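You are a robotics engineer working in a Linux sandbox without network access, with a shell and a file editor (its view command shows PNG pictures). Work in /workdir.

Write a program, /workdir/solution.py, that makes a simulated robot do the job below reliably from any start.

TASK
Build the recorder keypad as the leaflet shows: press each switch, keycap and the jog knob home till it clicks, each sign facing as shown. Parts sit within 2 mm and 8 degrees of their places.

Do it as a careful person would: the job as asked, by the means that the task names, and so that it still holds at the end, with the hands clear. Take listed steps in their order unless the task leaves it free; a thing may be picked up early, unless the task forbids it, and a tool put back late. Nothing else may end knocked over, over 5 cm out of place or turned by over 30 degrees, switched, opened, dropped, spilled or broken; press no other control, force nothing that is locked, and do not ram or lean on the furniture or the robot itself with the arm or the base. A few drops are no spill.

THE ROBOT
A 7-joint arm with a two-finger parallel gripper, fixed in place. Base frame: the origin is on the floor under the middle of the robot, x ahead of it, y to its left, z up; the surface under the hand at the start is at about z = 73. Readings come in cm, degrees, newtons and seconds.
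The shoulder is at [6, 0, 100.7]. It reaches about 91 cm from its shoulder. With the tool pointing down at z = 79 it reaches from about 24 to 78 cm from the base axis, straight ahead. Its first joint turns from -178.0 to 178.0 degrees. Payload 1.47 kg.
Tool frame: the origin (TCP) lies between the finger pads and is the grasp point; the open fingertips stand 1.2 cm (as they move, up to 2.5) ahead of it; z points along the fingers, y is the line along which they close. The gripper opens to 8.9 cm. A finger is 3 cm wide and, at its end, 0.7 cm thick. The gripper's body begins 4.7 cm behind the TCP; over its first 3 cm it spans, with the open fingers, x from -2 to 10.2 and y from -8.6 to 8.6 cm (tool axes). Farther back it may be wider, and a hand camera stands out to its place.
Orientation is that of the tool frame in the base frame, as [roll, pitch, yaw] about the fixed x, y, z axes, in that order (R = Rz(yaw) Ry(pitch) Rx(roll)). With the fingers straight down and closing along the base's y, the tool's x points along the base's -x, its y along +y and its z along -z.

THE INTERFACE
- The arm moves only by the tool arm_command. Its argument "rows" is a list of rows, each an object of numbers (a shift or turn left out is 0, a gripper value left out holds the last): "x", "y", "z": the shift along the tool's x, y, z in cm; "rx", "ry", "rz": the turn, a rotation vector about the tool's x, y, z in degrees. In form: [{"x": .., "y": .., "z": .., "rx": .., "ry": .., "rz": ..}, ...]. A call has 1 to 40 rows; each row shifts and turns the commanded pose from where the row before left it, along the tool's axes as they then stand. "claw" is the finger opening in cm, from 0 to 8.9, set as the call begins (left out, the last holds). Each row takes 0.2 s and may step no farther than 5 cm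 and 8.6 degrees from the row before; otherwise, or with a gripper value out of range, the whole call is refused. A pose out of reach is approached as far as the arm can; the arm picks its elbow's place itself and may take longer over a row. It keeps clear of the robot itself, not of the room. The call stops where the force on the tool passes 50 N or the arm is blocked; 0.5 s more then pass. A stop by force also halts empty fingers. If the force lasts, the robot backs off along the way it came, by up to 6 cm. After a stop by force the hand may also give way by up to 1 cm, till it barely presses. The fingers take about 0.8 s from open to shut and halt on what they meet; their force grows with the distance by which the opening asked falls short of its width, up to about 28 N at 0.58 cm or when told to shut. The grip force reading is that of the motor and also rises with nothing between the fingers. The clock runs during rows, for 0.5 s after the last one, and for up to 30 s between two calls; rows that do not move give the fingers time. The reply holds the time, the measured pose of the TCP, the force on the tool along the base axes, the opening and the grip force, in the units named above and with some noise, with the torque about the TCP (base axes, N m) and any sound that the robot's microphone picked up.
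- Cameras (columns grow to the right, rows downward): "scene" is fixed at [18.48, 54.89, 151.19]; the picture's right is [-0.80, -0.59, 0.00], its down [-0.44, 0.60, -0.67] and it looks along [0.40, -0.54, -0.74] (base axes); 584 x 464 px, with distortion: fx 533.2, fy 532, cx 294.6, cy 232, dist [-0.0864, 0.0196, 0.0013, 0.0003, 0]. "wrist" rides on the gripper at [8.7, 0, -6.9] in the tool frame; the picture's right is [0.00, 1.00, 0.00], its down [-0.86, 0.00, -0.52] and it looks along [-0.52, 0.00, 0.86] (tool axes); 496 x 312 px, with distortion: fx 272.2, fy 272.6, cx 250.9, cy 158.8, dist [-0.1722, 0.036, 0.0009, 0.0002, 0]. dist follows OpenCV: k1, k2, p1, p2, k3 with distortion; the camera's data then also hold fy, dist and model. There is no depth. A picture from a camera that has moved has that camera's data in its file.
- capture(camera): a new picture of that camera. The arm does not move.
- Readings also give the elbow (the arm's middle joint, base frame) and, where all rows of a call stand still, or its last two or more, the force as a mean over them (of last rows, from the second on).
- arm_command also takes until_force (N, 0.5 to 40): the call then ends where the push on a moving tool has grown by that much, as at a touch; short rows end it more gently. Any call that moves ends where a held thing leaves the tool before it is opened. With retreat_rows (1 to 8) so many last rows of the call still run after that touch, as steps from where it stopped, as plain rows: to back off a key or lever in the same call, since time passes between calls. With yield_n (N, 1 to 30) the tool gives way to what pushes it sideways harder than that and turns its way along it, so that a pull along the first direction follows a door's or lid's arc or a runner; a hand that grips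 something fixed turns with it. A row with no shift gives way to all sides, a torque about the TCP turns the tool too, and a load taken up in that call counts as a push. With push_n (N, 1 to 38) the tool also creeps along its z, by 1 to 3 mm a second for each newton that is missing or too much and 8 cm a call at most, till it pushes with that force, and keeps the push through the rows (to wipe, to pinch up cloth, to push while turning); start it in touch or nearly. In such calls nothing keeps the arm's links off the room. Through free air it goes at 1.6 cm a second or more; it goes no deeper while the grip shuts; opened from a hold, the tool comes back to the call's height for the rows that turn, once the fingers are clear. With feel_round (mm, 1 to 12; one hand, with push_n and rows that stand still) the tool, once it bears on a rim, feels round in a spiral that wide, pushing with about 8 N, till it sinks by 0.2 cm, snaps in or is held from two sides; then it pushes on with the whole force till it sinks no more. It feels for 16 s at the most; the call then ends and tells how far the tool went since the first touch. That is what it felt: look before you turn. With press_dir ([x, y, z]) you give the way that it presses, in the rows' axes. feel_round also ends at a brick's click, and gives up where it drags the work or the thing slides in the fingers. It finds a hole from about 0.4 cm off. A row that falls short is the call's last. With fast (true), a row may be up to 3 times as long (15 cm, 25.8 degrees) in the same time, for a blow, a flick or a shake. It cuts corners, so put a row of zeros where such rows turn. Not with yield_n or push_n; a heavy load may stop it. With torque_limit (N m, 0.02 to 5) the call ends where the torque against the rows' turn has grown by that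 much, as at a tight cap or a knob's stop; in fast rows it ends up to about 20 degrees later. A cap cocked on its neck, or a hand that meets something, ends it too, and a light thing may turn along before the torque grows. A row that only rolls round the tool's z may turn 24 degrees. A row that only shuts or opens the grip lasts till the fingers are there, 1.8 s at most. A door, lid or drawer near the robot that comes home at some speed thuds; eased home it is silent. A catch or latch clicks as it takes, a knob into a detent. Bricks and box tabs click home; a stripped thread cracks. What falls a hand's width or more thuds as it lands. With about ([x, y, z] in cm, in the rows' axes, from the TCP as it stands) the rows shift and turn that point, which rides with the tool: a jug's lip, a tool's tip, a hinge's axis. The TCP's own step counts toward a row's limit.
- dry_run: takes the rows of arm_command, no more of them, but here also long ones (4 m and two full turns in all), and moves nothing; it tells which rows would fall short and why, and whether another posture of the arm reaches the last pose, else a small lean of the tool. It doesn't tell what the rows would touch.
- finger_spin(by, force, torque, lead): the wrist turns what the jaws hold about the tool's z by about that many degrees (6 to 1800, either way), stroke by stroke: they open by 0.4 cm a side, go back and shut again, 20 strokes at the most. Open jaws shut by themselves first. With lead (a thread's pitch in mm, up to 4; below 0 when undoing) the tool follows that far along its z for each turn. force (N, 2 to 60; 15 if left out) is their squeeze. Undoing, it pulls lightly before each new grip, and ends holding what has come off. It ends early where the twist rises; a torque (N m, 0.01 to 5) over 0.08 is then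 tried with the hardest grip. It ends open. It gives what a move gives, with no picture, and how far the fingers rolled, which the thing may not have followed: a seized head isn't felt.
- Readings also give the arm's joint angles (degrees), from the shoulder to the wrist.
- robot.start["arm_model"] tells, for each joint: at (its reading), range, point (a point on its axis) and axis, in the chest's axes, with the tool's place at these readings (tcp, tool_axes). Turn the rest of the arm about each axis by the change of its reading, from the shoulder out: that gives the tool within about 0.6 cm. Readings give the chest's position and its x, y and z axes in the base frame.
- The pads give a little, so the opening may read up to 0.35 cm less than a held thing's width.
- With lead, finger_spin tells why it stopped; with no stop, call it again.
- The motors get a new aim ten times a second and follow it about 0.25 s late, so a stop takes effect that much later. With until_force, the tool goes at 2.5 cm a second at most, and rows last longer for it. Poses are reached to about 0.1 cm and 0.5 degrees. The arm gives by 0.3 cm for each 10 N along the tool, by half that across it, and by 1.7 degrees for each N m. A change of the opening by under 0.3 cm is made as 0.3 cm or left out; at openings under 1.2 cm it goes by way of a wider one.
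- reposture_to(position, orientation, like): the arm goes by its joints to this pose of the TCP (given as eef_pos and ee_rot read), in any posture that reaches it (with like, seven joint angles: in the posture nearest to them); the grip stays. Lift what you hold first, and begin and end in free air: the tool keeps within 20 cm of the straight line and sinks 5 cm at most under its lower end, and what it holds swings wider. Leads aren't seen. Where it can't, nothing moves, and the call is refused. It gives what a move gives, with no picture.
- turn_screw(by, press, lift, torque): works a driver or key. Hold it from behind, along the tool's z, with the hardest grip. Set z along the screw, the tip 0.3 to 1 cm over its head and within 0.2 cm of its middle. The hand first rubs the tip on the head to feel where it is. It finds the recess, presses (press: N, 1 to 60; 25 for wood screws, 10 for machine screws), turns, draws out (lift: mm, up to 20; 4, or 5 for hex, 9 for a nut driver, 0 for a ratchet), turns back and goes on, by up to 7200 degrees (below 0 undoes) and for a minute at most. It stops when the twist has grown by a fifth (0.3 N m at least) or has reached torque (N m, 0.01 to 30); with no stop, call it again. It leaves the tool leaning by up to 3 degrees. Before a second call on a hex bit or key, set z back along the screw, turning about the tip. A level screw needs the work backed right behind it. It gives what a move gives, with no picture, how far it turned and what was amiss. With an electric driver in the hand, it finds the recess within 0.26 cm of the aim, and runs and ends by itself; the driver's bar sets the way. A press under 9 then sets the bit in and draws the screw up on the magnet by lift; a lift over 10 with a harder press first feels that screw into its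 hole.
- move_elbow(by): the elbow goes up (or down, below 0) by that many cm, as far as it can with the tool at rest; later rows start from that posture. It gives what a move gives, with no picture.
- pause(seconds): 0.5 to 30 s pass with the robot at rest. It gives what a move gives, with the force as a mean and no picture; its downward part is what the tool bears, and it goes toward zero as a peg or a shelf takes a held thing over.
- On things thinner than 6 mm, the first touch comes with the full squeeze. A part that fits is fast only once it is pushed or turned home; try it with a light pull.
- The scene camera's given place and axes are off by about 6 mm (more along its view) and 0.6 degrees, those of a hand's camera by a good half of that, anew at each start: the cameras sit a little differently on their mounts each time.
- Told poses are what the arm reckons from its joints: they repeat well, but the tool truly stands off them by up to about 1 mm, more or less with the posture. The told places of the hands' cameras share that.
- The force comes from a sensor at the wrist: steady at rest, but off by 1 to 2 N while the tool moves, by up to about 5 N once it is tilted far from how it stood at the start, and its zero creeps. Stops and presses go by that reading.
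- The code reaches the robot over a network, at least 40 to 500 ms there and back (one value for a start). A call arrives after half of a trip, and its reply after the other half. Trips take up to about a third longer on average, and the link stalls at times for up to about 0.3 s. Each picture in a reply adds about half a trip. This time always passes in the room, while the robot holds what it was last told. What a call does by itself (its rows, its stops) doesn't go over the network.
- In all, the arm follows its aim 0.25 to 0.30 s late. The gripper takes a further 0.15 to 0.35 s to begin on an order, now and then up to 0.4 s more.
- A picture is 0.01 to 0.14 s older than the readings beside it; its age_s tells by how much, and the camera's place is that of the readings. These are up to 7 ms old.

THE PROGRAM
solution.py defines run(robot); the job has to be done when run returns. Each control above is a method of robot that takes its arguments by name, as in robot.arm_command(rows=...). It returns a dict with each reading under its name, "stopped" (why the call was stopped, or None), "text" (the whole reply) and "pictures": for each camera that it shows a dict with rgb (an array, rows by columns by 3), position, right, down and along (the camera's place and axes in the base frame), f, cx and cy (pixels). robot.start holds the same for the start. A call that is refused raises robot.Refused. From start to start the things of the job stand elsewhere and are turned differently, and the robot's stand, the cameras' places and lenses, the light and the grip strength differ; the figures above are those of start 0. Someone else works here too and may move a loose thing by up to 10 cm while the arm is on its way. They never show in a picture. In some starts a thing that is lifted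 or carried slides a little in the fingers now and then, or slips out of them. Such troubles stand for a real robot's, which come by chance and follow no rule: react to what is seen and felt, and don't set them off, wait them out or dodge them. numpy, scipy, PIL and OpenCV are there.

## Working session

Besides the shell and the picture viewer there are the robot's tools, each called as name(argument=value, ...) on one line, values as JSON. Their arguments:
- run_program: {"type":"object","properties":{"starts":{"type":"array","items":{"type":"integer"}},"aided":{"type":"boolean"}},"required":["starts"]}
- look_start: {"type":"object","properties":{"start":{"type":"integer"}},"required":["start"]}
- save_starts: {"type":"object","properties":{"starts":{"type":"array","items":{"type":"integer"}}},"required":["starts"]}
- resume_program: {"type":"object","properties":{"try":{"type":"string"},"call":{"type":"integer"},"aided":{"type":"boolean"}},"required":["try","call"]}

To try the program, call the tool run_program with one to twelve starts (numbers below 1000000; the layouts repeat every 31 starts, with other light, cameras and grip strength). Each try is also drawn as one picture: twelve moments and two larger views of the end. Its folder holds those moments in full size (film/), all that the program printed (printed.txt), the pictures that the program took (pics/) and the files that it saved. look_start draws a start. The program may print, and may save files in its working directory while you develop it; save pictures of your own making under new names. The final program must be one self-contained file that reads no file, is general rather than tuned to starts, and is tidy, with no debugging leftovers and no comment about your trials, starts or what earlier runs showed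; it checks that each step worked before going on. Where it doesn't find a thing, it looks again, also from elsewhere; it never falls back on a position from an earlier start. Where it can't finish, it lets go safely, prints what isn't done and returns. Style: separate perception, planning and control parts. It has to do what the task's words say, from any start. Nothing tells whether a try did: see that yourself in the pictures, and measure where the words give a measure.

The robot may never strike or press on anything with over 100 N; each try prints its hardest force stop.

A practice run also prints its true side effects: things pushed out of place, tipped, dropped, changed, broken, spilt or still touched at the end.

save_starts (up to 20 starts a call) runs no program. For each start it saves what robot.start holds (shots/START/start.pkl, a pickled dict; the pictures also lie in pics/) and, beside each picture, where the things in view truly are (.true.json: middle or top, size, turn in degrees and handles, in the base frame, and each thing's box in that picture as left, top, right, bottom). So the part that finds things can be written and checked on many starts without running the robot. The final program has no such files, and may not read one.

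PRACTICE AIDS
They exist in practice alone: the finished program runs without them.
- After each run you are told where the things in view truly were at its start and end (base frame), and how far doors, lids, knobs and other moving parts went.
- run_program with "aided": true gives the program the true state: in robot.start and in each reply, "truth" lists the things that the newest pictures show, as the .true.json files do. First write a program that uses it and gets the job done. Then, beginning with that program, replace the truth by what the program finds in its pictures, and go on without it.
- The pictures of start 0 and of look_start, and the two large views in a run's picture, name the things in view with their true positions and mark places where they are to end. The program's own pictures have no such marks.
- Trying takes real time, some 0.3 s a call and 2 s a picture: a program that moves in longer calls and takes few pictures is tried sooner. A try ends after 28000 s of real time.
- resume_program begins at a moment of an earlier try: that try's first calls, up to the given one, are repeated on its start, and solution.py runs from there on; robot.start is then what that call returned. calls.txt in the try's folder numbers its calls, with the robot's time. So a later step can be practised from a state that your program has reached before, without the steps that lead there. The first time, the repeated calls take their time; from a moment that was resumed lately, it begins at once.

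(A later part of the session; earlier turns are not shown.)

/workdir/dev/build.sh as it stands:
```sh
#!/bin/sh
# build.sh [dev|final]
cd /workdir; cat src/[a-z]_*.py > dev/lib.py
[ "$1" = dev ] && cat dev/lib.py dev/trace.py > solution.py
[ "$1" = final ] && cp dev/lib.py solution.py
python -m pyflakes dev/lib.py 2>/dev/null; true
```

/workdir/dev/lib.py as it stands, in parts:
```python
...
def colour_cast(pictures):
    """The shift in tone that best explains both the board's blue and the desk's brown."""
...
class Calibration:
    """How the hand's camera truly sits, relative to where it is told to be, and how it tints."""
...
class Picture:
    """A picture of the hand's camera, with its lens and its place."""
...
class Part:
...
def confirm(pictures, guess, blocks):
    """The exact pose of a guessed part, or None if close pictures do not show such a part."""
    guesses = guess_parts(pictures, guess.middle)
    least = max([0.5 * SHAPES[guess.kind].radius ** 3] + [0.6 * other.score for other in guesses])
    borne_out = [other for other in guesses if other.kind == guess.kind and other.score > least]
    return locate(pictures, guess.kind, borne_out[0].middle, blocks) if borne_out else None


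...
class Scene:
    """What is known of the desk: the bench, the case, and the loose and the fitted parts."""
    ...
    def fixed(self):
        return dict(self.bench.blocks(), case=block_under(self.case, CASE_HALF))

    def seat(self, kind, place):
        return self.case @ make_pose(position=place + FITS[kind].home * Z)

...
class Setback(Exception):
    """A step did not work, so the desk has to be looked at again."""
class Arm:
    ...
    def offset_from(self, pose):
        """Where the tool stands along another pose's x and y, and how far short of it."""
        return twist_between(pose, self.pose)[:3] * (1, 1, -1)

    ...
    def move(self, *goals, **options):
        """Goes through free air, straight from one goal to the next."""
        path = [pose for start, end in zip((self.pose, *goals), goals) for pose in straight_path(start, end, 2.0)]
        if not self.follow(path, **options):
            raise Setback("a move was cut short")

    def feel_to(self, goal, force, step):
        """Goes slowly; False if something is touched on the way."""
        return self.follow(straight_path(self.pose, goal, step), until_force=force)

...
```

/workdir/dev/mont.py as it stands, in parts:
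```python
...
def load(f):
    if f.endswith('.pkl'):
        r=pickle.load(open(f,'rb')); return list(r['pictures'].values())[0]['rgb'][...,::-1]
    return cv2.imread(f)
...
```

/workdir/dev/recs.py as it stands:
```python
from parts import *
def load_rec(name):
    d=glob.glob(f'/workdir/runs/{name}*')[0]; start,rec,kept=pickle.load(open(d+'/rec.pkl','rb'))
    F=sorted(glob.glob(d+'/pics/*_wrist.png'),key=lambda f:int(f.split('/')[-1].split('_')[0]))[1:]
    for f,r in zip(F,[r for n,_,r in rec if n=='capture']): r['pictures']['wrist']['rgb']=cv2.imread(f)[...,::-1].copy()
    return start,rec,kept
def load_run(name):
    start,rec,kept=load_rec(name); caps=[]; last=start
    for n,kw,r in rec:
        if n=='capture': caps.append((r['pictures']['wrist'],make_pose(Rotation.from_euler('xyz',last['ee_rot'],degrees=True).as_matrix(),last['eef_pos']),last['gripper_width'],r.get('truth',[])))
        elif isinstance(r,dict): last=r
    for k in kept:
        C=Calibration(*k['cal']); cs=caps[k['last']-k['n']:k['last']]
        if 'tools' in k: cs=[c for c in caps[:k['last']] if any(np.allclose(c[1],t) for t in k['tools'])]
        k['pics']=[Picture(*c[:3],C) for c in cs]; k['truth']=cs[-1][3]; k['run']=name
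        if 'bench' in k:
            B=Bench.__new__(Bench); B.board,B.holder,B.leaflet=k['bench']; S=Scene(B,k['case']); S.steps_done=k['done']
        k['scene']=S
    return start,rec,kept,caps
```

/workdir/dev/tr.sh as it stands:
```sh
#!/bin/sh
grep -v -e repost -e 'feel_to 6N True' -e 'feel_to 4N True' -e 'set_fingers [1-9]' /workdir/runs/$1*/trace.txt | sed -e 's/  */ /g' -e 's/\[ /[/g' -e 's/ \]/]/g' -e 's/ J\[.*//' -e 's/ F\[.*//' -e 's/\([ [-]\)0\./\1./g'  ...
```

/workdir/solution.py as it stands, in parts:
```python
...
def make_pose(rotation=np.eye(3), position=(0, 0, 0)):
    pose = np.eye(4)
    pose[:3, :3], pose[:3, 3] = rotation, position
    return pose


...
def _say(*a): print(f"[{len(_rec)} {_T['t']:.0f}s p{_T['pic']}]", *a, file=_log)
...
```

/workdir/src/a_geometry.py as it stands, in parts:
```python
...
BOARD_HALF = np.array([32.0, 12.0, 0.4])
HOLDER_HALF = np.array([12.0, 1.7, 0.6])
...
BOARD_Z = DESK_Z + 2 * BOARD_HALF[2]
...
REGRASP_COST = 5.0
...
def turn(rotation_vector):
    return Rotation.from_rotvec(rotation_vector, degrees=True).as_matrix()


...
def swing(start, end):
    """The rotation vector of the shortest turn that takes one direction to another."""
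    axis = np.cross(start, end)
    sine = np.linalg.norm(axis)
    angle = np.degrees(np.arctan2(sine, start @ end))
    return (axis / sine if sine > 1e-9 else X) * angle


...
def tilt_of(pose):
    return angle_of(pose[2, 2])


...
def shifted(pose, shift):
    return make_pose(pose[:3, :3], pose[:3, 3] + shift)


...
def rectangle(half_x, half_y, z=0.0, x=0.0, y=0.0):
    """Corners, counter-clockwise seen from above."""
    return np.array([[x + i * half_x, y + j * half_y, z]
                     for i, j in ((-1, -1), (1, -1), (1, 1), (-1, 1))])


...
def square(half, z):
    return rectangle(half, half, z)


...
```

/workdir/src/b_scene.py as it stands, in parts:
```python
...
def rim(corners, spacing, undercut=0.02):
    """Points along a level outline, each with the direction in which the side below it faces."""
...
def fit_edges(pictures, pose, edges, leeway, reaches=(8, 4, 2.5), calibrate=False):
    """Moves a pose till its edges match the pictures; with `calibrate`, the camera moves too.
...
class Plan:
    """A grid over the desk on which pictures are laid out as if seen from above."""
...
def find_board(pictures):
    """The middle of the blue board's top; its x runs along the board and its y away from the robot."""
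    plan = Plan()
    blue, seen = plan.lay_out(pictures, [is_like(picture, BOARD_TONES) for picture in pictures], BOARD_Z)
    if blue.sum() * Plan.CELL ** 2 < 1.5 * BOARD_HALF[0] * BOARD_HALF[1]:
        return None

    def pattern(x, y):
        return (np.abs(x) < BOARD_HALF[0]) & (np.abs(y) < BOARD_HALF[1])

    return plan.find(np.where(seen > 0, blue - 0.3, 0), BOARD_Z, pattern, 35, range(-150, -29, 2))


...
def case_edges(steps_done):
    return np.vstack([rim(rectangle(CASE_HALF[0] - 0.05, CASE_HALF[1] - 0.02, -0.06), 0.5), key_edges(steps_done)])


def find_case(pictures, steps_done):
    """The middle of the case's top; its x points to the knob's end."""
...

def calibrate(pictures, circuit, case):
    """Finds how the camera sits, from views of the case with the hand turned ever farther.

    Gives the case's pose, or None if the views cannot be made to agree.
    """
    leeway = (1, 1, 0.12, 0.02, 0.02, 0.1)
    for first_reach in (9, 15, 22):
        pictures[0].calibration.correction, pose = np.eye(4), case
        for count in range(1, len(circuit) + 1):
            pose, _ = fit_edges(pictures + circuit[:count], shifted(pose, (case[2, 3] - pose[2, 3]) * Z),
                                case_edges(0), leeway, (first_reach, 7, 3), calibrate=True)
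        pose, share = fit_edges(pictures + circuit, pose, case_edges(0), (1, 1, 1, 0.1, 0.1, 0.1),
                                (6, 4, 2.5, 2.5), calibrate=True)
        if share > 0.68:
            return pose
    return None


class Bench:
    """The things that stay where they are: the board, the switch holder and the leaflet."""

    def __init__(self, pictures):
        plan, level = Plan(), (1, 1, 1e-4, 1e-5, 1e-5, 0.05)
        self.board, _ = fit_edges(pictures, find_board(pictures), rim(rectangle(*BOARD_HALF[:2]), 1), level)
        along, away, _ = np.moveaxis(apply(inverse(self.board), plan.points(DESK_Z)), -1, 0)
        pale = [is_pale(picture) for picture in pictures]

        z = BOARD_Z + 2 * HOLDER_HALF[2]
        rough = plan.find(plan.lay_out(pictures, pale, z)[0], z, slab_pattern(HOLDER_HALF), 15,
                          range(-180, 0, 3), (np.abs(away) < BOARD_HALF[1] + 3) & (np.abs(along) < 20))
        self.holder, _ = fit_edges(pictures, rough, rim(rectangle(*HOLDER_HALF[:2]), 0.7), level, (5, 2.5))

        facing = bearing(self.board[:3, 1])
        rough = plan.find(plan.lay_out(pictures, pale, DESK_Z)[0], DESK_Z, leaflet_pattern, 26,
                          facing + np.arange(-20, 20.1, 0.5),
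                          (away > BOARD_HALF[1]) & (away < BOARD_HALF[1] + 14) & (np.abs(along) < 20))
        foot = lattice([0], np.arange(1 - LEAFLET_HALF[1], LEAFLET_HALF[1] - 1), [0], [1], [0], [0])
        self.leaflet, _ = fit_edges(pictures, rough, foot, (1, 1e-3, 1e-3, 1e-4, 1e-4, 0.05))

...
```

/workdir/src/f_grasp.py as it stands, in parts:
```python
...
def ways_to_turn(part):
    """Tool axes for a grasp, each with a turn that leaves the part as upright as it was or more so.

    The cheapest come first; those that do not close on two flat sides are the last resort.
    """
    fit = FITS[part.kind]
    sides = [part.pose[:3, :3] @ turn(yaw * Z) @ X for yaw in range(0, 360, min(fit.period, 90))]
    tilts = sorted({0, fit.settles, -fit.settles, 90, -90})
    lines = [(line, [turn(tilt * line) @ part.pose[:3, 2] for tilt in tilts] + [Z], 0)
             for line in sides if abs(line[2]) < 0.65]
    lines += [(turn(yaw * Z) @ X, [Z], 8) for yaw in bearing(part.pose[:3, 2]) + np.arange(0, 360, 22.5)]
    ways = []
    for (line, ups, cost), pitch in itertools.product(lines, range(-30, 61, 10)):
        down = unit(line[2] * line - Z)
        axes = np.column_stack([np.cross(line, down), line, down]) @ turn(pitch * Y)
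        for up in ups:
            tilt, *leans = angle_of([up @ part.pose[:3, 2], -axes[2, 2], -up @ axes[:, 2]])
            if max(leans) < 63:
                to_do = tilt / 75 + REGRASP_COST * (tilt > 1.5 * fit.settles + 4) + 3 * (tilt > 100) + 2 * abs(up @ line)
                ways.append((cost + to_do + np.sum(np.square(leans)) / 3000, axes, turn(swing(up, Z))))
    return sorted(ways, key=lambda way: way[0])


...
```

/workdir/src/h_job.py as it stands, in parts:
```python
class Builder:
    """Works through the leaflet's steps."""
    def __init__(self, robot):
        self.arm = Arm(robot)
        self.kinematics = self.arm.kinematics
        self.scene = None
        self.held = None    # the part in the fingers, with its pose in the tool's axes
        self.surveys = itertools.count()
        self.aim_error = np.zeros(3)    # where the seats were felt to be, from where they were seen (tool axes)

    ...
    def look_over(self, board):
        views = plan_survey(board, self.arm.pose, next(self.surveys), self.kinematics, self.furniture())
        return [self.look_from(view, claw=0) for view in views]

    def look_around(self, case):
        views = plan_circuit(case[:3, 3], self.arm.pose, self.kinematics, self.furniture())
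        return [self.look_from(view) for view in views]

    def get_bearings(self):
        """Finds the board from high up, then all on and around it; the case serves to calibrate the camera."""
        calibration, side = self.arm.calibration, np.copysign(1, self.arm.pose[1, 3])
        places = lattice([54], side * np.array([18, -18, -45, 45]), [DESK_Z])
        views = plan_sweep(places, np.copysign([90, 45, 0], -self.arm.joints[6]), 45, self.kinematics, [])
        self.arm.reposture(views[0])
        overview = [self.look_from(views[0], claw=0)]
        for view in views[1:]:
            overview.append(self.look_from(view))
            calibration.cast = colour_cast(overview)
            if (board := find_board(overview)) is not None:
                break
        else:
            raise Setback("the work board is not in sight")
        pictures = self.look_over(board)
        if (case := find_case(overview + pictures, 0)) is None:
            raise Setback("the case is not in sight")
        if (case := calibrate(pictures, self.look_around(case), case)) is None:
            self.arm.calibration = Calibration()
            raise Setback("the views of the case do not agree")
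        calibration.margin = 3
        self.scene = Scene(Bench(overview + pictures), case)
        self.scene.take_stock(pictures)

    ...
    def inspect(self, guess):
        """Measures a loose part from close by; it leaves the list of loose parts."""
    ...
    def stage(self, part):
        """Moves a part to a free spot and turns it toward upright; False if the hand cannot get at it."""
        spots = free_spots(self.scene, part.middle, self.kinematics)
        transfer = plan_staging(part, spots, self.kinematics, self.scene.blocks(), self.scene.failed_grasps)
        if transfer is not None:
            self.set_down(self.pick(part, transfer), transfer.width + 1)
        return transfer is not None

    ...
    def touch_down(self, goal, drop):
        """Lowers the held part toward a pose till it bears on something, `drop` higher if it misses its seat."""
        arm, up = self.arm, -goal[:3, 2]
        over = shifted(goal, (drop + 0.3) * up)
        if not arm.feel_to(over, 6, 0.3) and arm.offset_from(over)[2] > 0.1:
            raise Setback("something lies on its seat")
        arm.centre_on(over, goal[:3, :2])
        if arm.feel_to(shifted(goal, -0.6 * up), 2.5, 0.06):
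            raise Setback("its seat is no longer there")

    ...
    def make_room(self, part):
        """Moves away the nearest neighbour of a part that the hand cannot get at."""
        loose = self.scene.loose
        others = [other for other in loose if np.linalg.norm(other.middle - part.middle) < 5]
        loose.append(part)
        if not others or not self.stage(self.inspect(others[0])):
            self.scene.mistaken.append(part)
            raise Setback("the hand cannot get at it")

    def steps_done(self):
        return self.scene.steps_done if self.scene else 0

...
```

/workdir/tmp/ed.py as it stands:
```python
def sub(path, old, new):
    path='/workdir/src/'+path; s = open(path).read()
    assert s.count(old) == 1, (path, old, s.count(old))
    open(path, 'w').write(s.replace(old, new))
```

```bash
cd /workdir && python - <<'EOF'
import sys; sys.path.insert(0,'tmp')
from ed import sub
sub('f_grasp.py','''                to_do = tilt / 75 + REGRASP_COST * (tilt > 1.5 * fit.settles + 4) + 3 * (tilt > 100) + 2 * abs(up @ line)
                ways.append((cost + to_do + np.sum(np.square(leans)) / 3000, axes, turn(swing(up, Z))))
''','''                to_do = tilt / 75 + REGRASP_COST * (tilt > 1.5 * fit.settles + 4) + 3 * (tilt > 100)
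                awkwardness = 2 * abs(up @ line) + np.sum(np.square(leans)) / 3000
                ways.append((cost + to_do + awkwardness, axes, turn(swing(up, Z))))
''')
sub('b_scene.py','''def calibrate(pictures, circuit, case):
''','''def fit_board(pictures, rough, height_leeway):
    """Fits the board by its rim, which is rounded and so shows a little below its top."""
    return fit_edges(pictures, rough, rim(rectangle(*BOARD_HALF[:2], -0.21), 1), (1, 1, height_leeway, 1e-5, 1e-5, 0.05))


def settle_height(pictures, board, case):
    """Moves the camera, and the case with it, till the board is seen at its known height."""
    board, share = fit_board(pictures, board, 0.3)
    error = board[2, 3] - BOARD_Z if share > 0.6 else 0.0
    return fit_edges(pictures, shifted(case, -error * Z), case_edges(0), (1, 1, 0.002, 0.1, 0.1, 0.1),
                     (4, 2.5, 2.5), calibrate=True)[0]


def calibrate(pictures, circuit, board, case):
''')
sub('b_scene.py','''        if share > 0.68:
            return pose
''','''        if share > 0.68:
            return settle_height(pictures + circuit, board, pose)
''')
sub('b_scene.py','''        plan, level = Plan(), (1, 1, 1e-4, 1e-5, 1e-5, 0.05)
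        self.board, _ = fit_edges(pictures, find_board(pictures), rim(rectangle(*BOARD_HALF[:2]), 1), level)
''','''        plan = Plan()
        self.board, _ = fit_board(pictures, board, 1e-4)
''')
sub('b_scene.py','''    def __init__(self, pictures):''','''    def __init__(self, pictures, board):''')
sub('b_scene.py','''        self.holder, _ = fit_edges(pictures, rough, rim(rectangle(*HOLDER_HALF[:2]), 0.7), level, (5, 2.5))
''','''        self.holder, _ = fit_edges(pictures, rough, rim(rectangle(*HOLDER_HALF[:2]), 0.7),
                                   (1, 1, 1e-4, 1e-5, 1e-5, 0.05), (5, 2.5))
''')
sub('h_job.py','''        pictures = self.look_over(board)
        if (case := find_case(overview + pictures, 0)) is None:
            raise Setback("the case is not in sight")
        if (case := calibrate(pictures, self.look_around(case), case)) is None:
''','''        pictures = self.look_over(board)
        board, case = find_board(overview + pictures), find_case(overview + pictures, 0)
        if board is None or case is None:
            raise Setback("the case is not in sight")
        if (case := calibrate(pictures, self.look_around(case), board, case)) is None:
''')
sub('h_job.py','Bench(overview + pictures)','Bench(overview + pictures, board)')
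sub('h_job.py','''        """Lowers the held part toward a pose till it bears on something, `drop` higher if it misses its seat."""
        arm, up = self.arm, -goal[:3, 2]
        over = shifted(goal, (drop + 0.3) * up)
        if not arm.feel_to(over, 6, 0.3) and arm.offset_from(over)[2] > 0.1:
            raise Setback("something lies on its seat")
''','''        """Lowers the held part toward a pose till it bears on something, `drop` higher if it misses its seat."""
        arm, up = self.arm, -goal[:3, 2]
        over = shifted(goal, (drop + 0.3) * up)
        if arm.offset_from(over)[2] < 0.2:
            arm.move(shifted(arm.pose, 0.35 * up), shifted(over, 0.1 * up))
        elif not arm.feel_to(over, 6, 0.3):
            raise Setback("something lies on its seat")
''')
EOF
sed -i "s/^_wrap(Arm, 'offset_from'.*/_off = Arm.offset_from\ndef _of(a, p):\n    import sys\n    if sys._getframe(1).f_code.co_name != 'touch_down': _say(' ', 'offset_from', _off(a, p))\n    return _off(a, p)\nArm.offset_from = _of/" dev/trace.py
sh dev/build.sh dev; cat > tmp/v45.py <<'EOF'
import sys; sys.path[:0]=['/workdir/dev']
from recs import *
for d in sorted(glob.glob('/workdir/runs/0[123]*')):
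    try: start,rec,kept,caps=load_run(d.split('/')[-1])
    except Exception as e: continue
    if not kept or kept[0]['name']!='take_stock' or kept[0]['done']: continue
    k=kept[0]; C=Calibration(); V=[Picture(*c[:3],C) for c in caps[:k['last']]]; ov,P,ci=V[:-14],V[-14:-6],V[-6:]; C.cast=colour_cast(ov)
    board,case=find_board(ov+P),find_case(ov+P,0); case=calibrate(P,ci,board,case); C.margin=3; B=Bench(ov+P,board)
    E=[]
    for q in [q for q in kept if q['name']=='confirm' and q['out'] is not None and tilt_of(q['out'])<8][:6]:
        for p in q['pics']: p.calibration=C
        r=confirm(q['pics'],Part(q['kind'],q['pose']),Scene(B,case).fixed())
        t=min([t for t in q['truth'] if 'yaw' in t],key=lambda t:np.linalg.norm(r.middle-t['centre'])); E.append(np.r_[r.middle-t['centre'],r.resting])
    print(d[-12:],'case',k['case'][:3,3],case[:3,3],f'T{tilt_of(k["case"]):.1f}>{tilt_of(case):.1f}',B.board[:2,3],B.holder[:2,3],B.leaflet[:2,3],np.mean(E,0) if E else '',flush=True)
EOF
python tmp/v45.py;  awk 'length>120 {print FILENAME": "FNR": "$0}' src/*.py
```

```text
s/015_start0 case [58.25  6.68 74.14] [58.91  7.23 76.01] T0.6>0.1 [59.91  7.26] [68.36  7.25] [77.96  7.2 ] [-0.09 -0.08 -0.06  1.  ]
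s/016_start0 case [58.92  7.22 76.04] [58.92  7.23 76.03] T0.1>0.1 [59.89  7.26] [68.36  7.25] [77.95  7.5 ] [-0.1  -0.05 -0.    1.  ]
s/018_start0 case [58.92  7.22 76.02] [58.92  7.22 76.01] T0.2>0.2 [59.93  7.26] [68.38  7.25] [78.   7.2] [-0.08 -0.07 -0.01  1.  ]
/021_start16 case [59.05 12.28 76.03] [59.05 12.28 75.98] T0.1>0.2 [60.05 12.27] [68.5  12.28] [78.45 12.6 ] [0.06 0.   0.01 1.  ]
/022_start84 case [47.78 -1.69 75.77] [47.78 -1.69 75.79] T3.7>3.7 [59.97 12.48] [68.45 12.45] [78.1 12.3] [-0.01  0.14  0.02  1.  ]
/024_start84 case [47.78 -1.69 75.81] [47.78 -1.69 75.79] T3.7>3.7 [59.96 12.48] [68.44 12.48] [78.1 12.3] [-0.    0.14  0.05  1.  ]
025_start100 case [52.96  2.64 75.81] [52.96  2.64 75.81] T1.1>1.1 [60.03 17.23] [68.48 17.2 ] [78.17 17.4 ] [-0.01 -0.05  0.    1.  ]
026_start110 case [58.94 12.31 75.99] [58.94 12.31 76.01] T0.5>0.4 [59.96 12.32] [68.43 12.27] [77.75 11.4 ] [-0.07  0.03  0.    1.  ]
026_start114 case [58.96 12.32 76.  ] [58.96 12.32 75.96] T0.2>0.2 [59.94 12.33] [68.4 12.3] [78.05 12.  ] [-0.06  0.06 -0.01  1.  ]
029_start123 case [59.1   2.25 75.96] [59.1   2.25 76.  ] T0.7>0.7 [60.12  2.19] [68.56  2.23] [78.23  2.1 ] [ 0.11 -0.07 -0.02  1.  ]
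/030_start98 case [59.    2.31 76.01] [59.    2.31 76.02] T0.5>0.5 [60.01  2.3 ] [68.46  2.3 ] [78.14  2.4 ] [0.   0.05 0.06 1.  ]
/030_start99 case [59.14 17.29 76.2 ] [59.14 17.28 75.99] T0.4>0.6 [60.2  17.33] [68.64 17.29] [77.3 16.2] [ 0.14  0.03 -0.01  1.  ]
src/b_scene.py: 181:     return fit_edges(pictures, rough, rim(rectangle(*BOARD_HALF[:2], -0.21), 1), (1, 1, height_leeway, 1e-5, 1e-5, 0.05))
```

```bash
cd /workdir && python - <<'EOF'
import sys; sys.path.insert(0,'tmp')
from ed import sub
sub('b_scene.py','''    return fit_edges(pictures, rough, rim(rectangle(*BOARD_HALF[:2], -0.21), 1), (1, 1, height_leeway, 1e-5, 1e-5, 0.05))
''','''    edges = rim(rectangle(*BOARD_HALF[:2], z=-0.21), 1)
    return fit_edges(pictures, rough, edges, (1, 1, height_leeway, 1e-5, 1e-5, 0.05))
''')
import pickle
start,rec,kept=pickle.load(open('runs/030_start99/rec.pkl','rb'))
T=[(t['centre'],t['yaw']) for n,kw,r in rec if n=='capture' for t in r['truth'] if 'keypad leaflet' in t['name']]; print(T[0],T[-1],kept[0]['bench'][2].round(3))
EOF
sh dev/build.sh dev
```

```text
([86.4, 16.5, 86.3], -89.0) ([86.4, 16.5, 86.3], -89.0) [[ 1.0000e+00 -2.1000e-02 -0.0000e+00  7.7391e+01]
 [ 2.1000e-02  1.0000e+00  0.0000e+00  1.6505e+01]
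 [ 0.0000e+00 -0.0000e+00  1.0000e+00  7.3000e+01]
 [ 0.0000e+00  0.0000e+00  0.0000e+00  1.0000e+00]]
```

run_program(starts=[96,141], aided=true)

```text
start 96: the program ran to its end; ended at 878 s after 529 calls; force stops 0; side effects: none; picture: runs/031_start96/film.png
truly, at the start (base frame, cm): keypad case middle [59.0, 12.3, 75.4], turned -90.0 degrees; key switch middle [72.9, 27.1, 74.0], turned -11.0 degrees; key switch middle [69.4, -8.8, 74.8], turned 169.0 degrees; key switch middle [76.0, 17.6, 73.9], turned 91.0 degrees; key switch middle [65.9, 26.7, 74.8], turned -17.0 degrees; key switch middle [65.7, -8.7, 74.8], turned 169.0 degrees; key switch middle [74.9, 30.8, 74.0], turned -150.0 degrees; white keycap middle [74.4, -4.3, 73.5], turned 164.0 degrees; blue keycap middle [49.1, 32.6, 74.3], turned 55.0 degrees; black keycap middle [44.3, 33.9, 73.5], turned 148.0 degrees; green keycap middle [44.6, -17.7, 73.5], turned 136.0 degrees; yellow keycap middle [61.4, 32.4, 74.3], turned -86.0 degrees; red keycap middle [68.8, -24.2, 73.5], turned -33.0 degrees; jog knob middle [55.9, 38.1, 74.5], turned 136.0 degrees; orange patch plug middle [73.2, -13.9, 73.6], turned 180.0 degrees; orange patch lead middle [75.3, -23.9, 73.3]
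truly, at the end (base frame, cm): keypad case middle [59.1, 12.3, 75.4], turned -90.0 degrees; key switch middle [59.7, 20.9, 76.2], turned 0.0 degrees; key switch middle [59.7, 18.5, 76.2], turned 0.0 degrees; white keycap middle [59.7, 20.9, 77.4], turned -90.0 degrees; blue keycap middle [59.7, 18.5, 77.4], turned -90.0 degrees; black keycap middle [59.7, 16.1, 77.4], turned -180.0 degrees; green keycap middle [59.7, 13.7, 77.4], turned -90.0 degrees; yellow keycap middle [59.7, 11.3, 77.4], turned -90.0 degrees; red keycap middle [59.7, 8.9, 77.4], turned 0.0 degrees; jog knob middle [59.3, 4.7, 76.8], turned 129.0 degrees; blue work board middle [60.0, 12.3, 73.4], turned -90.0 degrees; switch holder middle [68.5, 12.3, 74.4], turned -90.0 degrees; orange patch plug middle [73.2, -13.9, 73.6], turned 180.0 degrees; keypad leaflet middle [87.5, 12.4, 86.3], turned -90.0 degrees; orange patch plug middle [77.4, -13.9, 73.6], turned 180.0 degrees; blue patch plug middle [81.6, -13.9, 73.6], turned 180.0 degrees
The keypad is built: all 13 parts clicked home.

start 141: the program ran to its end; ended at 998 s after 580 calls; force stops 0; side effects: none; picture: runs/031_start141/film.png
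truly, at the start (base frame, cm): keypad case middle [59.0, 12.3, 75.4], turned -90.0 degrees; key switch middle [76.8, 14.9, 74.0], turned 1.0 degrees; key switch middle [75.6, 32.6, 73.9], turned -24.0 degrees; key switch middle [74.0, 22.7, 74.0], turned -81.0 degrees; key switch middle [66.4, 28.4, 74.8], turned 132.0 degrees; key switch middle [65.4, 9.9, 74.8], turned 99.0 degrees; key switch middle [74.7, 1.3, 74.0], turned -102.0 degrees; white keycap middle [73.2, 4.9, 73.9], turned 29.0 degrees; blue keycap middle [44.1, 0.4, 73.5], turned 108.0 degrees; black keycap middle [59.4, 31.4, 74.3], turned 158.0 degrees; green keycap middle [44.6, -11.0, 73.5], turned 17.0 degrees; yellow keycap middle [64.4, -0.8, 74.3], turned -159.0 degrees; red keycap middle [58.3, -6.4, 74.3], turned -55.0 degrees; jog knob middle [54.3, 37.6, 74.5], turned -66.0 degrees; blue work board middle [60.0, 12.3, 73.4], turned -90.0 degrees; switch holder middle [68.5, 12.3, 74.4], turned -90.0 degrees
truly, at the end (base frame, cm): keypad case middle [59.1, 12.3, 75.4], turned -90.0 degrees; key switch middle [59.7, 8.9, 76.2], turned 90.0 degrees; white keycap middle [59.7, 20.9, 77.4], turned -89.0 degrees; blue keycap middle [59.7, 18.5, 77.4], turned -90.0 degrees; black keycap middle [59.7, 16.1, 77.4], turned 180.0 degrees; green keycap middle [59.7, 13.7, 77.4], turned -90.0 degrees; yellow keycap middle [59.7, 11.3, 77.4], turned -90.0 degrees; red keycap middle [59.7, 8.9, 77.4], turned 0.0 degrees; jog knob middle [59.3, 4.7, 76.8], turned -71.0 degrees; blue work board middle [60.0, 12.3, 73.4], turned -90.0 degrees; switch holder middle [68.5, 12.3, 74.4], turned -90.0 degrees; orange patch plug middle [73.2, -13.9, 73.6], turned 180.0 degrees; keypad leaflet middle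 [87.2, 11.6, 86.3], turned -89.0 degrees; orange patch plug middle [77.4, -13.9, 73.6], turned 180.0 degrees; blue patch plug middle [81.6, -13.9, 73.6], turned 180.0 degrees; blue patch plug middle [85.8, -13.9, 73.6], turned 180.0 degrees
The keypad is built: all 13 parts clicked home.
```

```bash
cd /workdir && for s in 96 141; do sh dev/ts.sh 031_start$s; done
```

```text
 stock kno30.4 whi10.5 yel8.7 blu8.4 red8.3 gre8.1 bla7.3 swi5.7 swi5.0 swi4.6 swi4.1 swi3.3 swi3.1 7s
36 49s p16 swi1: C2(T0r s6.8)T0 sta(h169>106 10>10 o2.46) S(.04,0,1.7) g1.56 f2=-.47
52 92s p19 swi1: C2(T0r s6.5)T0 fit(h16>90 0>1 o2.46) S(.06,0,2.8) g1.56 H(.06,6,1.1) case.86 case.71 <5,4,-5> S(.05,0,1.3) f2=-.56 snap@14
81 137s p24 swi2: C2(T0r s5.2)T0 sta(h30>106 20>20 o2.46) S(.04,1,2.9) g1.56 f2=-.5
96 167s p27 swi2: C2(T0r s6.6)T0 fit(h16>90 0>1 o2.46) S(.02,0,3.1) g1.56 H(.08,5,1.3) case.87 case.70 <2,-1,21> <5,2,1> S(.04,0,1.4) f2=-.48 snap@14
126 216s p32 swi3: C2(T0r s6.2)T0 fit(h-12>90 0>1 o2.46) S(.02,1,3.9) g1.56 H(.06,4,1.2) case.89 case.78 <5,-1,5> S(.07,0,1.4) f2=-.47 snap@14
151 258s p37 swi4: C2(T0r s6.7)T0 fit(h-11>90 0>1 o2.46) S(.03,0,3.5) g1.56 H(.06,3,1.7) case.91 case.74 <1,-4,-2> S(.04,0,1.4) f2=-.53 snap@14
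176 300s p42 swi5: C2(T0r s5.7)T0 fit(h-17>90 0>1 o2.46) S(.07,0,3.3) g1.56 H(.01,5,1.6) case.91 case.85 <-2,-4,-3> S(.03,0,1.4) f2=-.55 snap@14
200 340s p47 swi6: C3(T150r s3.8)T150 sta(h-74>-64 60>30 o2.46) sta(h-179>106 20>40 o2.46) S(.07,0,1.4) g1.56 f2=-.46
217 375s p51 swi6: C3(T90r s6.5)T90 sta(h-74>-70 60>30 o2.46) S(.06,1,2.2) g1.56 f2=-.48
241 419s p55 swi6: C2(T0r s5.5)T0 fit(h20>90 0>1 o2.46) S(.07,1,3.3) g1.56 H(.11,5,2.0) case1.00 case.75 <3,-3,-3> S(.06,0,1.6) f2=-.57 snap@14
267 462s p60 whi: C2(T0r s10.6)T0 sta(h-106>-91 0>0 o2.24) S(.06,1,2.2) g1.79 f2=-.56
285 497s p63 whi: C2(T0r s10.7)T0 fit(h-1>90 0>1 o2.70) S(.06,0,1.8) g1.82 H(.16,4,1.1) case.86 case1.00 <1,56,4> <-1,-3,-17> S(.05,0,1.6) f2=-.59 snap@18
324 558s p68 blu: C2(T0r s9.7)T0 fit(h56>-90 0>1 o2.70) S(.03,0,1.9) g1.79 H(.13,2,1.9) case.93 case.96 <5,39,20> <-4,-2,-4> S(.04,0,1.7) f2=-.48 snap@18
362 616s p73 bla: C2(T0r s8.8)T0 fit(h58>90 0>1 o2.70) S(.02,1,2.3) g1.79 H(.07,2,1.9) case.90 case1.00 <-2,53,21> <-2,-2,-2> S(.05,0,2.2) f2=-.47 snap@18
399 673s p78 gre: C2(T0r s9.7)T0 fit(h-44>90 0>1 o2.70) S(.03,1,2.1) g1.79 H(.12,0,1.7) case.96 case.97 <3,50,19> <10,-2,2> S(.09,0,2.0) f2=-.44 snap@14
432 727s p83 yel: C2(T0r s8.5)T0 fit(h94>90 0>1 o2.70) S(.01,0,2.1) g1.79 H(.03,5,1.1) case.94 case1.00 <-1,50,19> <2,-5,-4> S(.02,0,1.7) f2=-.5 snap@18
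463 775s p88 red: C2(T0r s9.3)T0 fit(h57>90 0>1 o2.70) S(.04,0,3.2) g1.79 H(.00,2,1.5) case.91 case.90 <2,51,22> <3,1,0> S(.02,0,2.2) f2=-.45 snap@18
501 831s p93 jog: C2(T0r s28.9)T0 fit(h97>90 0>1 o5.10) S(.06,0,2.8) g4.14 H(.05,2,1.8) case1.00 case.00 <3,2,-1> S(.05,0,1.9) f2=-.54 snap@18
 stock kno31.4 bla9.4 red9.1 yel9.0 gre8.6 blu8.6 whi8.3 swi5.8 swi5.6 swi5.3 swi4.9 swi4.8 swi3.8 8s
36 49s p16 swi1: C3(T30r s5.9)T30 sta(h-2>-67 30>60 o2.46) S(.07,2,1.6) g1.55 f2=-.33
53 97s p20 swi1: C2(T0r s4.9)T0 fit(h26>90 0>0 o2.46) S(.04,0,3.1) g1.55 H(.08,2,1.1) case.91 case.96 <4,0,28> <-1,-13,-2> S(.07,0,1.3) f2=-.53 snap@18
84 149s p25 swi2: C2(T0r s5.2)T0 sta(h-81>-67 10>10 o2.46) S(.11,0,2.0) g1.55 f2=-.63
99 180s p28 swi2: C2(T0r s5.6)T0 fit(h22>90 0>0 o2.46) S(.04,0,3.1) g1.55 H(.12,1,1.1) case.96 case.95 <6,2,0> S(.09,0,1.3) f2=-.5 snap@14
126 226s p33 swi3: C3(T0r s5.4)T0 fit(h78>90 0>0 o2.46) S(.03,0,2.2) g1.55 H(.06,2,1.1) case.94 case1.00 <1,-1,2> S(.06,0,1.3) f2=-.48 snap@14
161 280s p39 swi4: C3(T0r s4.4)T0 sta(h8>-67 10>10 o2.46) S(.01,1,1.3) g1.55 f2=-.52
179 316s p43 swi4: C2(T0r s5.5)T0 fit(h23>90 0>0 o2.46) S(.02,0,2.8) g1.55 H(.05,3,1.7) case.96 case.95 <2,3,3> S(.04,0,1.3) f2=-.47 snap@18
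209 365s p48 swi5: C2(T0r s5.4)T0 fit(h42>90 0>0 o2.46) S(.02,0,3.1) g1.55 H(.10,2,1.8) case.97 case1.00 <2,-3,24> <5,-8,-1> S(.07,0,1.3) f2=-.49 snap@18
237 411s p53 swi6: C3(T150r s5.2)T150 sta(h66>103 30>30 o2.00) S(.05,1,1.8) g1.52 f2=-.44
256 445s p57 swi6: C3(T150r s7.8)T150 sta(h-61>-61 60>30 o2.46) sta(h-61>-61 60>30 o2.46) sta(h-61>-61 60>30 o2.46) sta(h-71>-61 60>30 o2.46) sta(h-71>-61 60>30 o2.46) sta(h103>109 0>60 o2.46) S(.04,0,2.8) g1.55 f2=-.34
277 481s p61 swi6: C3(T90r s6.6)T90 sta(h-71>-67 60>30 o2.46) S(.07,1,2.1) g1.55 f2=-.47
296 521s p65 swi6: C2(T0r s6.0)T0 fit(h23>90 0>0 o2.46) S(.02,0,3.2) g1.55 H(.03,5,1.5) case1.00 case.55 <0,2,32> <6,-8,5> S(.08,0,1.4) f2=-.44 snap@14
323 566s p70 whi: C3(T0r s10.1)T30 sta(h-153>-67 0>0 o2.70) S(.01,6,1.2) g2.08 f2=-.75
341 605s p74 whi: C2(T0r s10.4)T0 fit(h-67>90 0>0 o2.70) S(.01,0,1.7) g1.8 H(.02,2,1.1) case.86 case1.00 <1,46,20> <1,-5,-1> S(.03,0,1.7) f2=-.43 snap@18
373 658s p79 blu: C2(T0r s8.7)T0 fit(h-71>90 0>0 o2.70) S(.00,0,2.5) g1.8 H(.06,1,1.3) case.83 case1.00 <1,45,19> <-2,-5,-4> S(.04,0,1.6) f2=-.49 snap@18
408 720s p84 bla: C2(T0r s9.3)T0 fit(h68>90 0>0 o2.70) S(.02,0,2.5) g1.8 H(.03,2,1.8) case.92 case1.00 <4,46,15> <2,-1,-8> S(.06,0,2.0) f2=-.5 snap@18
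445 777s p89 gre: C2(T0r s10.1)T0 fit(h17>-90 0>0 o2.70) S(.04,1,1.9) g1.8 H(.01,4,1.2) case.90 case1.00 <-5,42,20> <-2,3,-1> S(.02,0,1.7) f2=-.44 snap@18
479 833s p94 yel: C2(T0r s8.9)T0 fit(h21>90 0>0 o2.70) S(.01,0,2.2) g1.8 H(.03,5,1.1) case.97 case1.00 <-4,46,24> <2,-1,13> snap@7 <2,-7,-14> S(.08,0,1.7) f2=-.46
514 888s p99 red: C2(T0r s8.7)T0 fit(h35>90 0>0 o2.70) S(.03,0,3.2) g1.8 H(.03,2,1.3) case1.00 case.90 <0,49,27> <4,-2,24> <4,-1,2> S(.08,0,1.9) f2=-.39 snap@18
546 940s p104 jog: C2(T0r s29.2)T0 fit(h95>90 0>0 o5.10) S(.04,2,2.6) g4.15 H(.14,2,1.9) case1.00 case.00 <-1,6,87> <-1,11,85> <7,0,75> <11,-1,-6> S(.15,0,2.0) f2=-.55 snap@18
```

```bash
cd /workdir && python - <<'EOF'
import sys; sys.path.insert(0,'tmp')
from ed import sub
sub('h_job.py','''        loose = self.scene.loose
        others = [other for other in loose if np.linalg.norm(other.middle - part.middle) < 5]
        loose.append(part)
        if not others or not self.stage(self.inspect(others[0])):
''','''        gaps = {other: np.linalg.norm(other.middle - part.middle) for other in self.scene.loose}
        self.scene.loose.append(part)
        if min(gaps.values(), default=np.inf) > 5 or not self.stage(self.inspect(min(gaps, key=gaps.get))):
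''')
EOF
sh dev/build.sh dev; cat >> solution.py <<'EOF'
MAX_SETBACKS = 14
_faked = set(); _att2 = Builder.attempt; _block = [0]
def _fake(s, kind, place):
    n = s.steps_done(); shift = {2: (7, 5, 10), 4: (0.9, -0.7, 2), 8: (-5, -6, -8), 10: (0.25, 0.3, 0), 12: (3, 8, 0)}.get(n)
    if shift and n not in _faked:
        _faked.add(n); s.scene.case = shifted(s.scene.case @ make_pose(turn(shift[2] * Z)), [*shift[:2], 0]); _say('FAKE', shift)
    return _att2(s, kind, place)
Builder.attempt = _fake
_pf, _stage, _insp = plan_fitting, Builder.stage, Builder.inspect
def _i(s, g):
    p = _insp(s, g)
    if _block[0] == 0 and any(np.linalg.norm(o.middle - p.middle) < 4.5 for o in s.scene.loose): _block[0] = 1; _say('FAKE crowded')
    return p
def plan_fitting(*a): return None if _block[0] == 1 else _pf(*a)
def _s(s, p):
    if _block[0] == 1: _block[0] = 2; return False
    return _stage(s, p)
Builder.inspect, Builder.stage = _i, _s
EOF
```

```text
(no output)
```

run_program(starts=[154], aided=true)

```text
start 154: the program ran to its end; ended at 1105 s after 753 calls; force stops 0; side effects: none; picture: runs/032_start154/film.png
truly, at the start (base frame, cm): keypad case middle [59.0, 2.3, 75.4], turned -90.0 degrees; key switch middle [64.7, 11.4, 74.6], turned 91.0 degrees; key switch middle [65.7, 19.1, 74.8], turned 81.0 degrees; key switch middle [75.3, -7.0, 74.0], turned -140.0 degrees; key switch middle [65.4, 15.1, 74.8], turned -94.0 degrees; key switch middle [74.4, -0.6, 74.0], turned -29.0 degrees; key switch middle [67.5, -18.6, 74.8], turned 175.0 degrees; white keycap middle [67.1, -12.5, 74.3], turned 165.0 degrees; blue keycap middle [56.1, 20.7, 74.3], turned 137.0 degrees; black keycap middle [47.5, 21.2, 74.1], turned -125.0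 degrees; green keycap middle [51.6, -25.8, 74.3], turned -81.0 degrees; yellow keycap middle [74.8, 5.7, 73.5], turned -66.0 degrees; red keycap middle [63.4, -28.0, 74.3], turned -156.0 degrees; jog knob middle [53.9, 28.7, 74.5], turned 39.0 degrees; green patch plug middle [73.2, 28.3, 73.6], turned 180.0 degrees; green patch lead middle [75.3, 38.4, 73.3]
truly, at the end (base frame, cm): keypad case middle [59.0, 2.3, 75.4], turned -90.0 degrees; key switch middle [59.6, -1.1, 76.2], turned 0.0 degrees; key switch middle [59.6, 1.3, 76.2], turned -180.0 degrees; key switch middle [59.6, 10.9, 76.2], turned -90.0 degrees; key switch middle [59.6, 8.5, 76.2], turned -90.0 degrees; key switch middle [59.6, 3.7, 76.2], turned -90.0 degrees; key switch middle [59.6, 6.1, 76.2], turned -90.0 degrees; white keycap middle [59.6, 10.9, 77.4], turned -90.0 degrees; blue keycap middle [59.6, 8.5, 77.4], turned -89.0 degrees; black keycap middle [59.6, 6.1, 77.4], turned -90.0 degrees; green keycap middle [59.6, 3.7, 77.4], turned -90.0 degrees; yellow keycap middle [59.6, 1.3, 77.4], turned -90.0 degrees; red keycap middle [59.6, -1.1, 77.4], turned -180.0 degrees; jog knob middle [59.3, -5.3, 76.8], turned -94.0 degrees; blue work board middle [60.0, 2.3, 73.4], turned -90.0 degrees; switch holder middle [68.5, 2.3, 74.4], turned -90.0 degrees
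switch 3: the case has moved; looking again
switch 3: something lies where it was to be put down; looking again
switch 3: something lies where it was to be put down; looking again
switch 3: something lies where it was to be put down; looking again
switch 5: the case has moved; looking again
black keycap: the case has moved; looking again
jog knob: something lies on its seat; looking again
jog knob: something lies where it was to be put down; looking again
jog knob: something lies where it was to be put down; looking again
The keypad is built: all 13 parts clicked home.
```

```bash
cd /workdir && sh dev/ts.sh 032
```

```text
 stock kno31.6 whi10.4 yel10.1 gre9.5 blu9.2 red8.8 bla8.2 swi5.0 swi5.0 swi4.7 swi4.7 swi4.4 swi4.4 7s
38 45s p16 swi1: C2(T0r s5.1)T0 fit(h-140>-90 0>0 o2.46) S(.01,0,1.7) g1.56 H(.00,3,1.7) case1.00 case.60 <-1,-5,-2> S(.07,0,1.3) f2=-.55 snap@18
69 97s p21 swi2: C2(T0r s5.0)T0 FAKE crowded C2(T0r s5.9)T0 sta(h-3>-79 0>0 o2.46) S(.05,1,1.7) g1.56 f2=-.52
91 130s p26 swi2: C2(T0r s6.0)T0 fit(h11>90 0>0 o2.46) S(.04,1,2.6) g1.56 H(.06,3,1.2) case.96 case.95 <3,4,26> <2,-7,-3> S(.02,0,1.3) f2=-.56 snap@18 FAKE (7, 5, 10)
122 173s p31 swi3: C2(T0r s6.0)T0 fit(h151>100 0>0 o2.46) S(.01,1,2.3) g1.56 H(.07,4,1.1) case.14 case.20 SETBACK the case has moved f4=-1.85 f4=-1.85 f4=-1.84 f2=-.54 stock kno30.9 whi10.3 yel10.3 gre9.5 red9.0 blu8.7 bla7.7 swi5.8 swi5.6 swi4.4 swi3.5 swi0.8 swi0.5 8s
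175 245s p49 swi3: C2(T0r s6.6)T0 fit(h-5>90 0>0 o2.46) S(.08,1,2.1) g1.56 H(.15,1,1.1) case1.00 case.95 <7,-3,13> S(.03,0,1.3) f2=-.41 snap@14
204 295s p54 swi4: C2(T0r s5.8)T0 fit(h33>90 0>0 o2.46) S(.02,1,2.6) g1.56 H(.01,5,1.2) case1.00 case.95 <-5,-1,0> S(.05,0,1.4) f2=-.55 snap@18 FAKE (0.9, -.7, 2)
230 332s p59 swi5: C2(T0r s5.7)T0 fit(h-9>-88 0>0 o2.46) S(.04,0,2.3) g1.59 H(.03,0,1.1) case.16 case.40 SETBACK the case has moved f2=-.47 stock kno32.6 whi10.5 yel9.8 gre9.4 blu9.0 red8.9 bla8.8 swi4.8 swi3.5 8s
278 396s p77 swi5: C2(T0r s4.4)T0 fit(h49>90 0>0 o2.46) S(.01,1,3.1) g1.56 H(.05,3,1.6) case.96 case.95 <1,0,3> S(.01,0,1.2) f2=-.52 snap@18
306 445s p82 swi6: C3(T90r s4.5)T90 sta(h-70>-70 60>30 o2.46) sta(h1>-70 0>0 o2.46) S(.02,0,2.3) g1.56 f2=-.43
323 475s p86 swi6: C3(T90r s6.2)T90 sta(h-70>-64 60>30 o2.46) S(.06,1,2.2) g1.56 f2=-.36
340 504s p90 swi6: C2(T0r s5.6)T0 fit(h-64>-90 0>0 o2.46) S(.03,0,3.2) g1.56 H(.01,4,1.2) case.89 case.55 <-1,1,0> S(.02,0,1.5) f2=-.54 snap@18
371 546s p95 whi: C2(T0r s10.5)T0 fit(h-14>90 0>0 o2.24) S(.03,0,1.7) g1.8 H(.15,3,1.0) case.86 case1.00 <-1,48,20> <-4,-7,19> <6,2,-5> S(.09,0,1.5) f2=-.55 snap@18
404 593s p100 blu: C2(T0r s10.0)T0 fit(h-42>90 0>0 o2.70) S(.02,1,1.8) g1.8 H(.12,1,1.5) case.85 case.97 <1,57,19> <-4,3,18> <-6,11,19> <9,-5,-5> S(.09,0,1.6) f2=-.52 snap@18 FAKE (-5, -6, -8)
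444 651s p105 bla: C3(T29 s9.4)T30 sta(h48>100 23>19 o2.70) S(.01,0,2.5) g1.8 f2=-.56
464 682s p109 bla: C2(T0r s9.6)T0 fit(h100>82 0>0 o2.70) S(.01,0,2.4) g1.8 H(.01,0,2.5) case.10 case.17 SETBACK the case has moved f2=-.51 stock kno31.3 yel9.8 gre9.5 red8.9 bla8.1 5s
516 746s p127 bla: C2(T0r s10.0)T0 fit(h36>90 0>1 o2.70) S(.03,0,2.7) g1.8 H(.03,1,1.7) case.88 case.97 <-1,51,19> <-2,3,-3> S(.02,0,1.9) f2=-.52 snap@18
555 806s p132 gre: C2(T0r s10.3)T0 fit(h-81>-90 0>1 o2.70) S(.02,0,2.0) g1.8 H(.02,4,1.7) case.90 case.96 <-2,44,16> <-3,0,-9> S(.06,0,1.6) f2=-.55 snap@18 FAKE (0.25, .3, 0)
587 855s p137 yel: C2(T0r s9.7)T0 fit(h115>90 0>1 o2.70) S(.06,1,1.8) g1.8 H(.02,3,1.1) case.97 case1.00 <-1,48,17> <0,0,-6> S(.03,0,1.8) f2=-.52 snap@18
621 906s p142 red: C2(T0r s9.8)T0 fit(h-66>-90 0>1 o2.70) S(.03,0,2.2) g1.83 H(.02,0,1.4) case.90 case.70 <3,38,10> <-4,-4,-13> S(.03,0,1.8) f2=-.59 snap@18 FAKE (3, 8, 0)
657 958s p147 jog: C2(T0r s29.6)T0 fit(h105>90 0>1 o5.10) S(.02,1,2.2) g4.17 H(.12,1,1.5) case.60 case.00 f6=-.55 SETBACK something lies on its seat f4=-2.46 f4=-1.77 f2=-.5 stock kno6.4 6s
713 1040s p165 jog: C2(T0r s26.7)T0 fit(h-14>-90 0>1 o5.10) S(.07,0,2.2) g4.2 H(.09,1,1.5) case.62 case.00 <-2,-2,78> <0,-5,77> <2,4,78> <1,5,77> <-19,3,63> <-22,-2,-12> S(.03,0,2.4) f2=-.63 snap@18
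```

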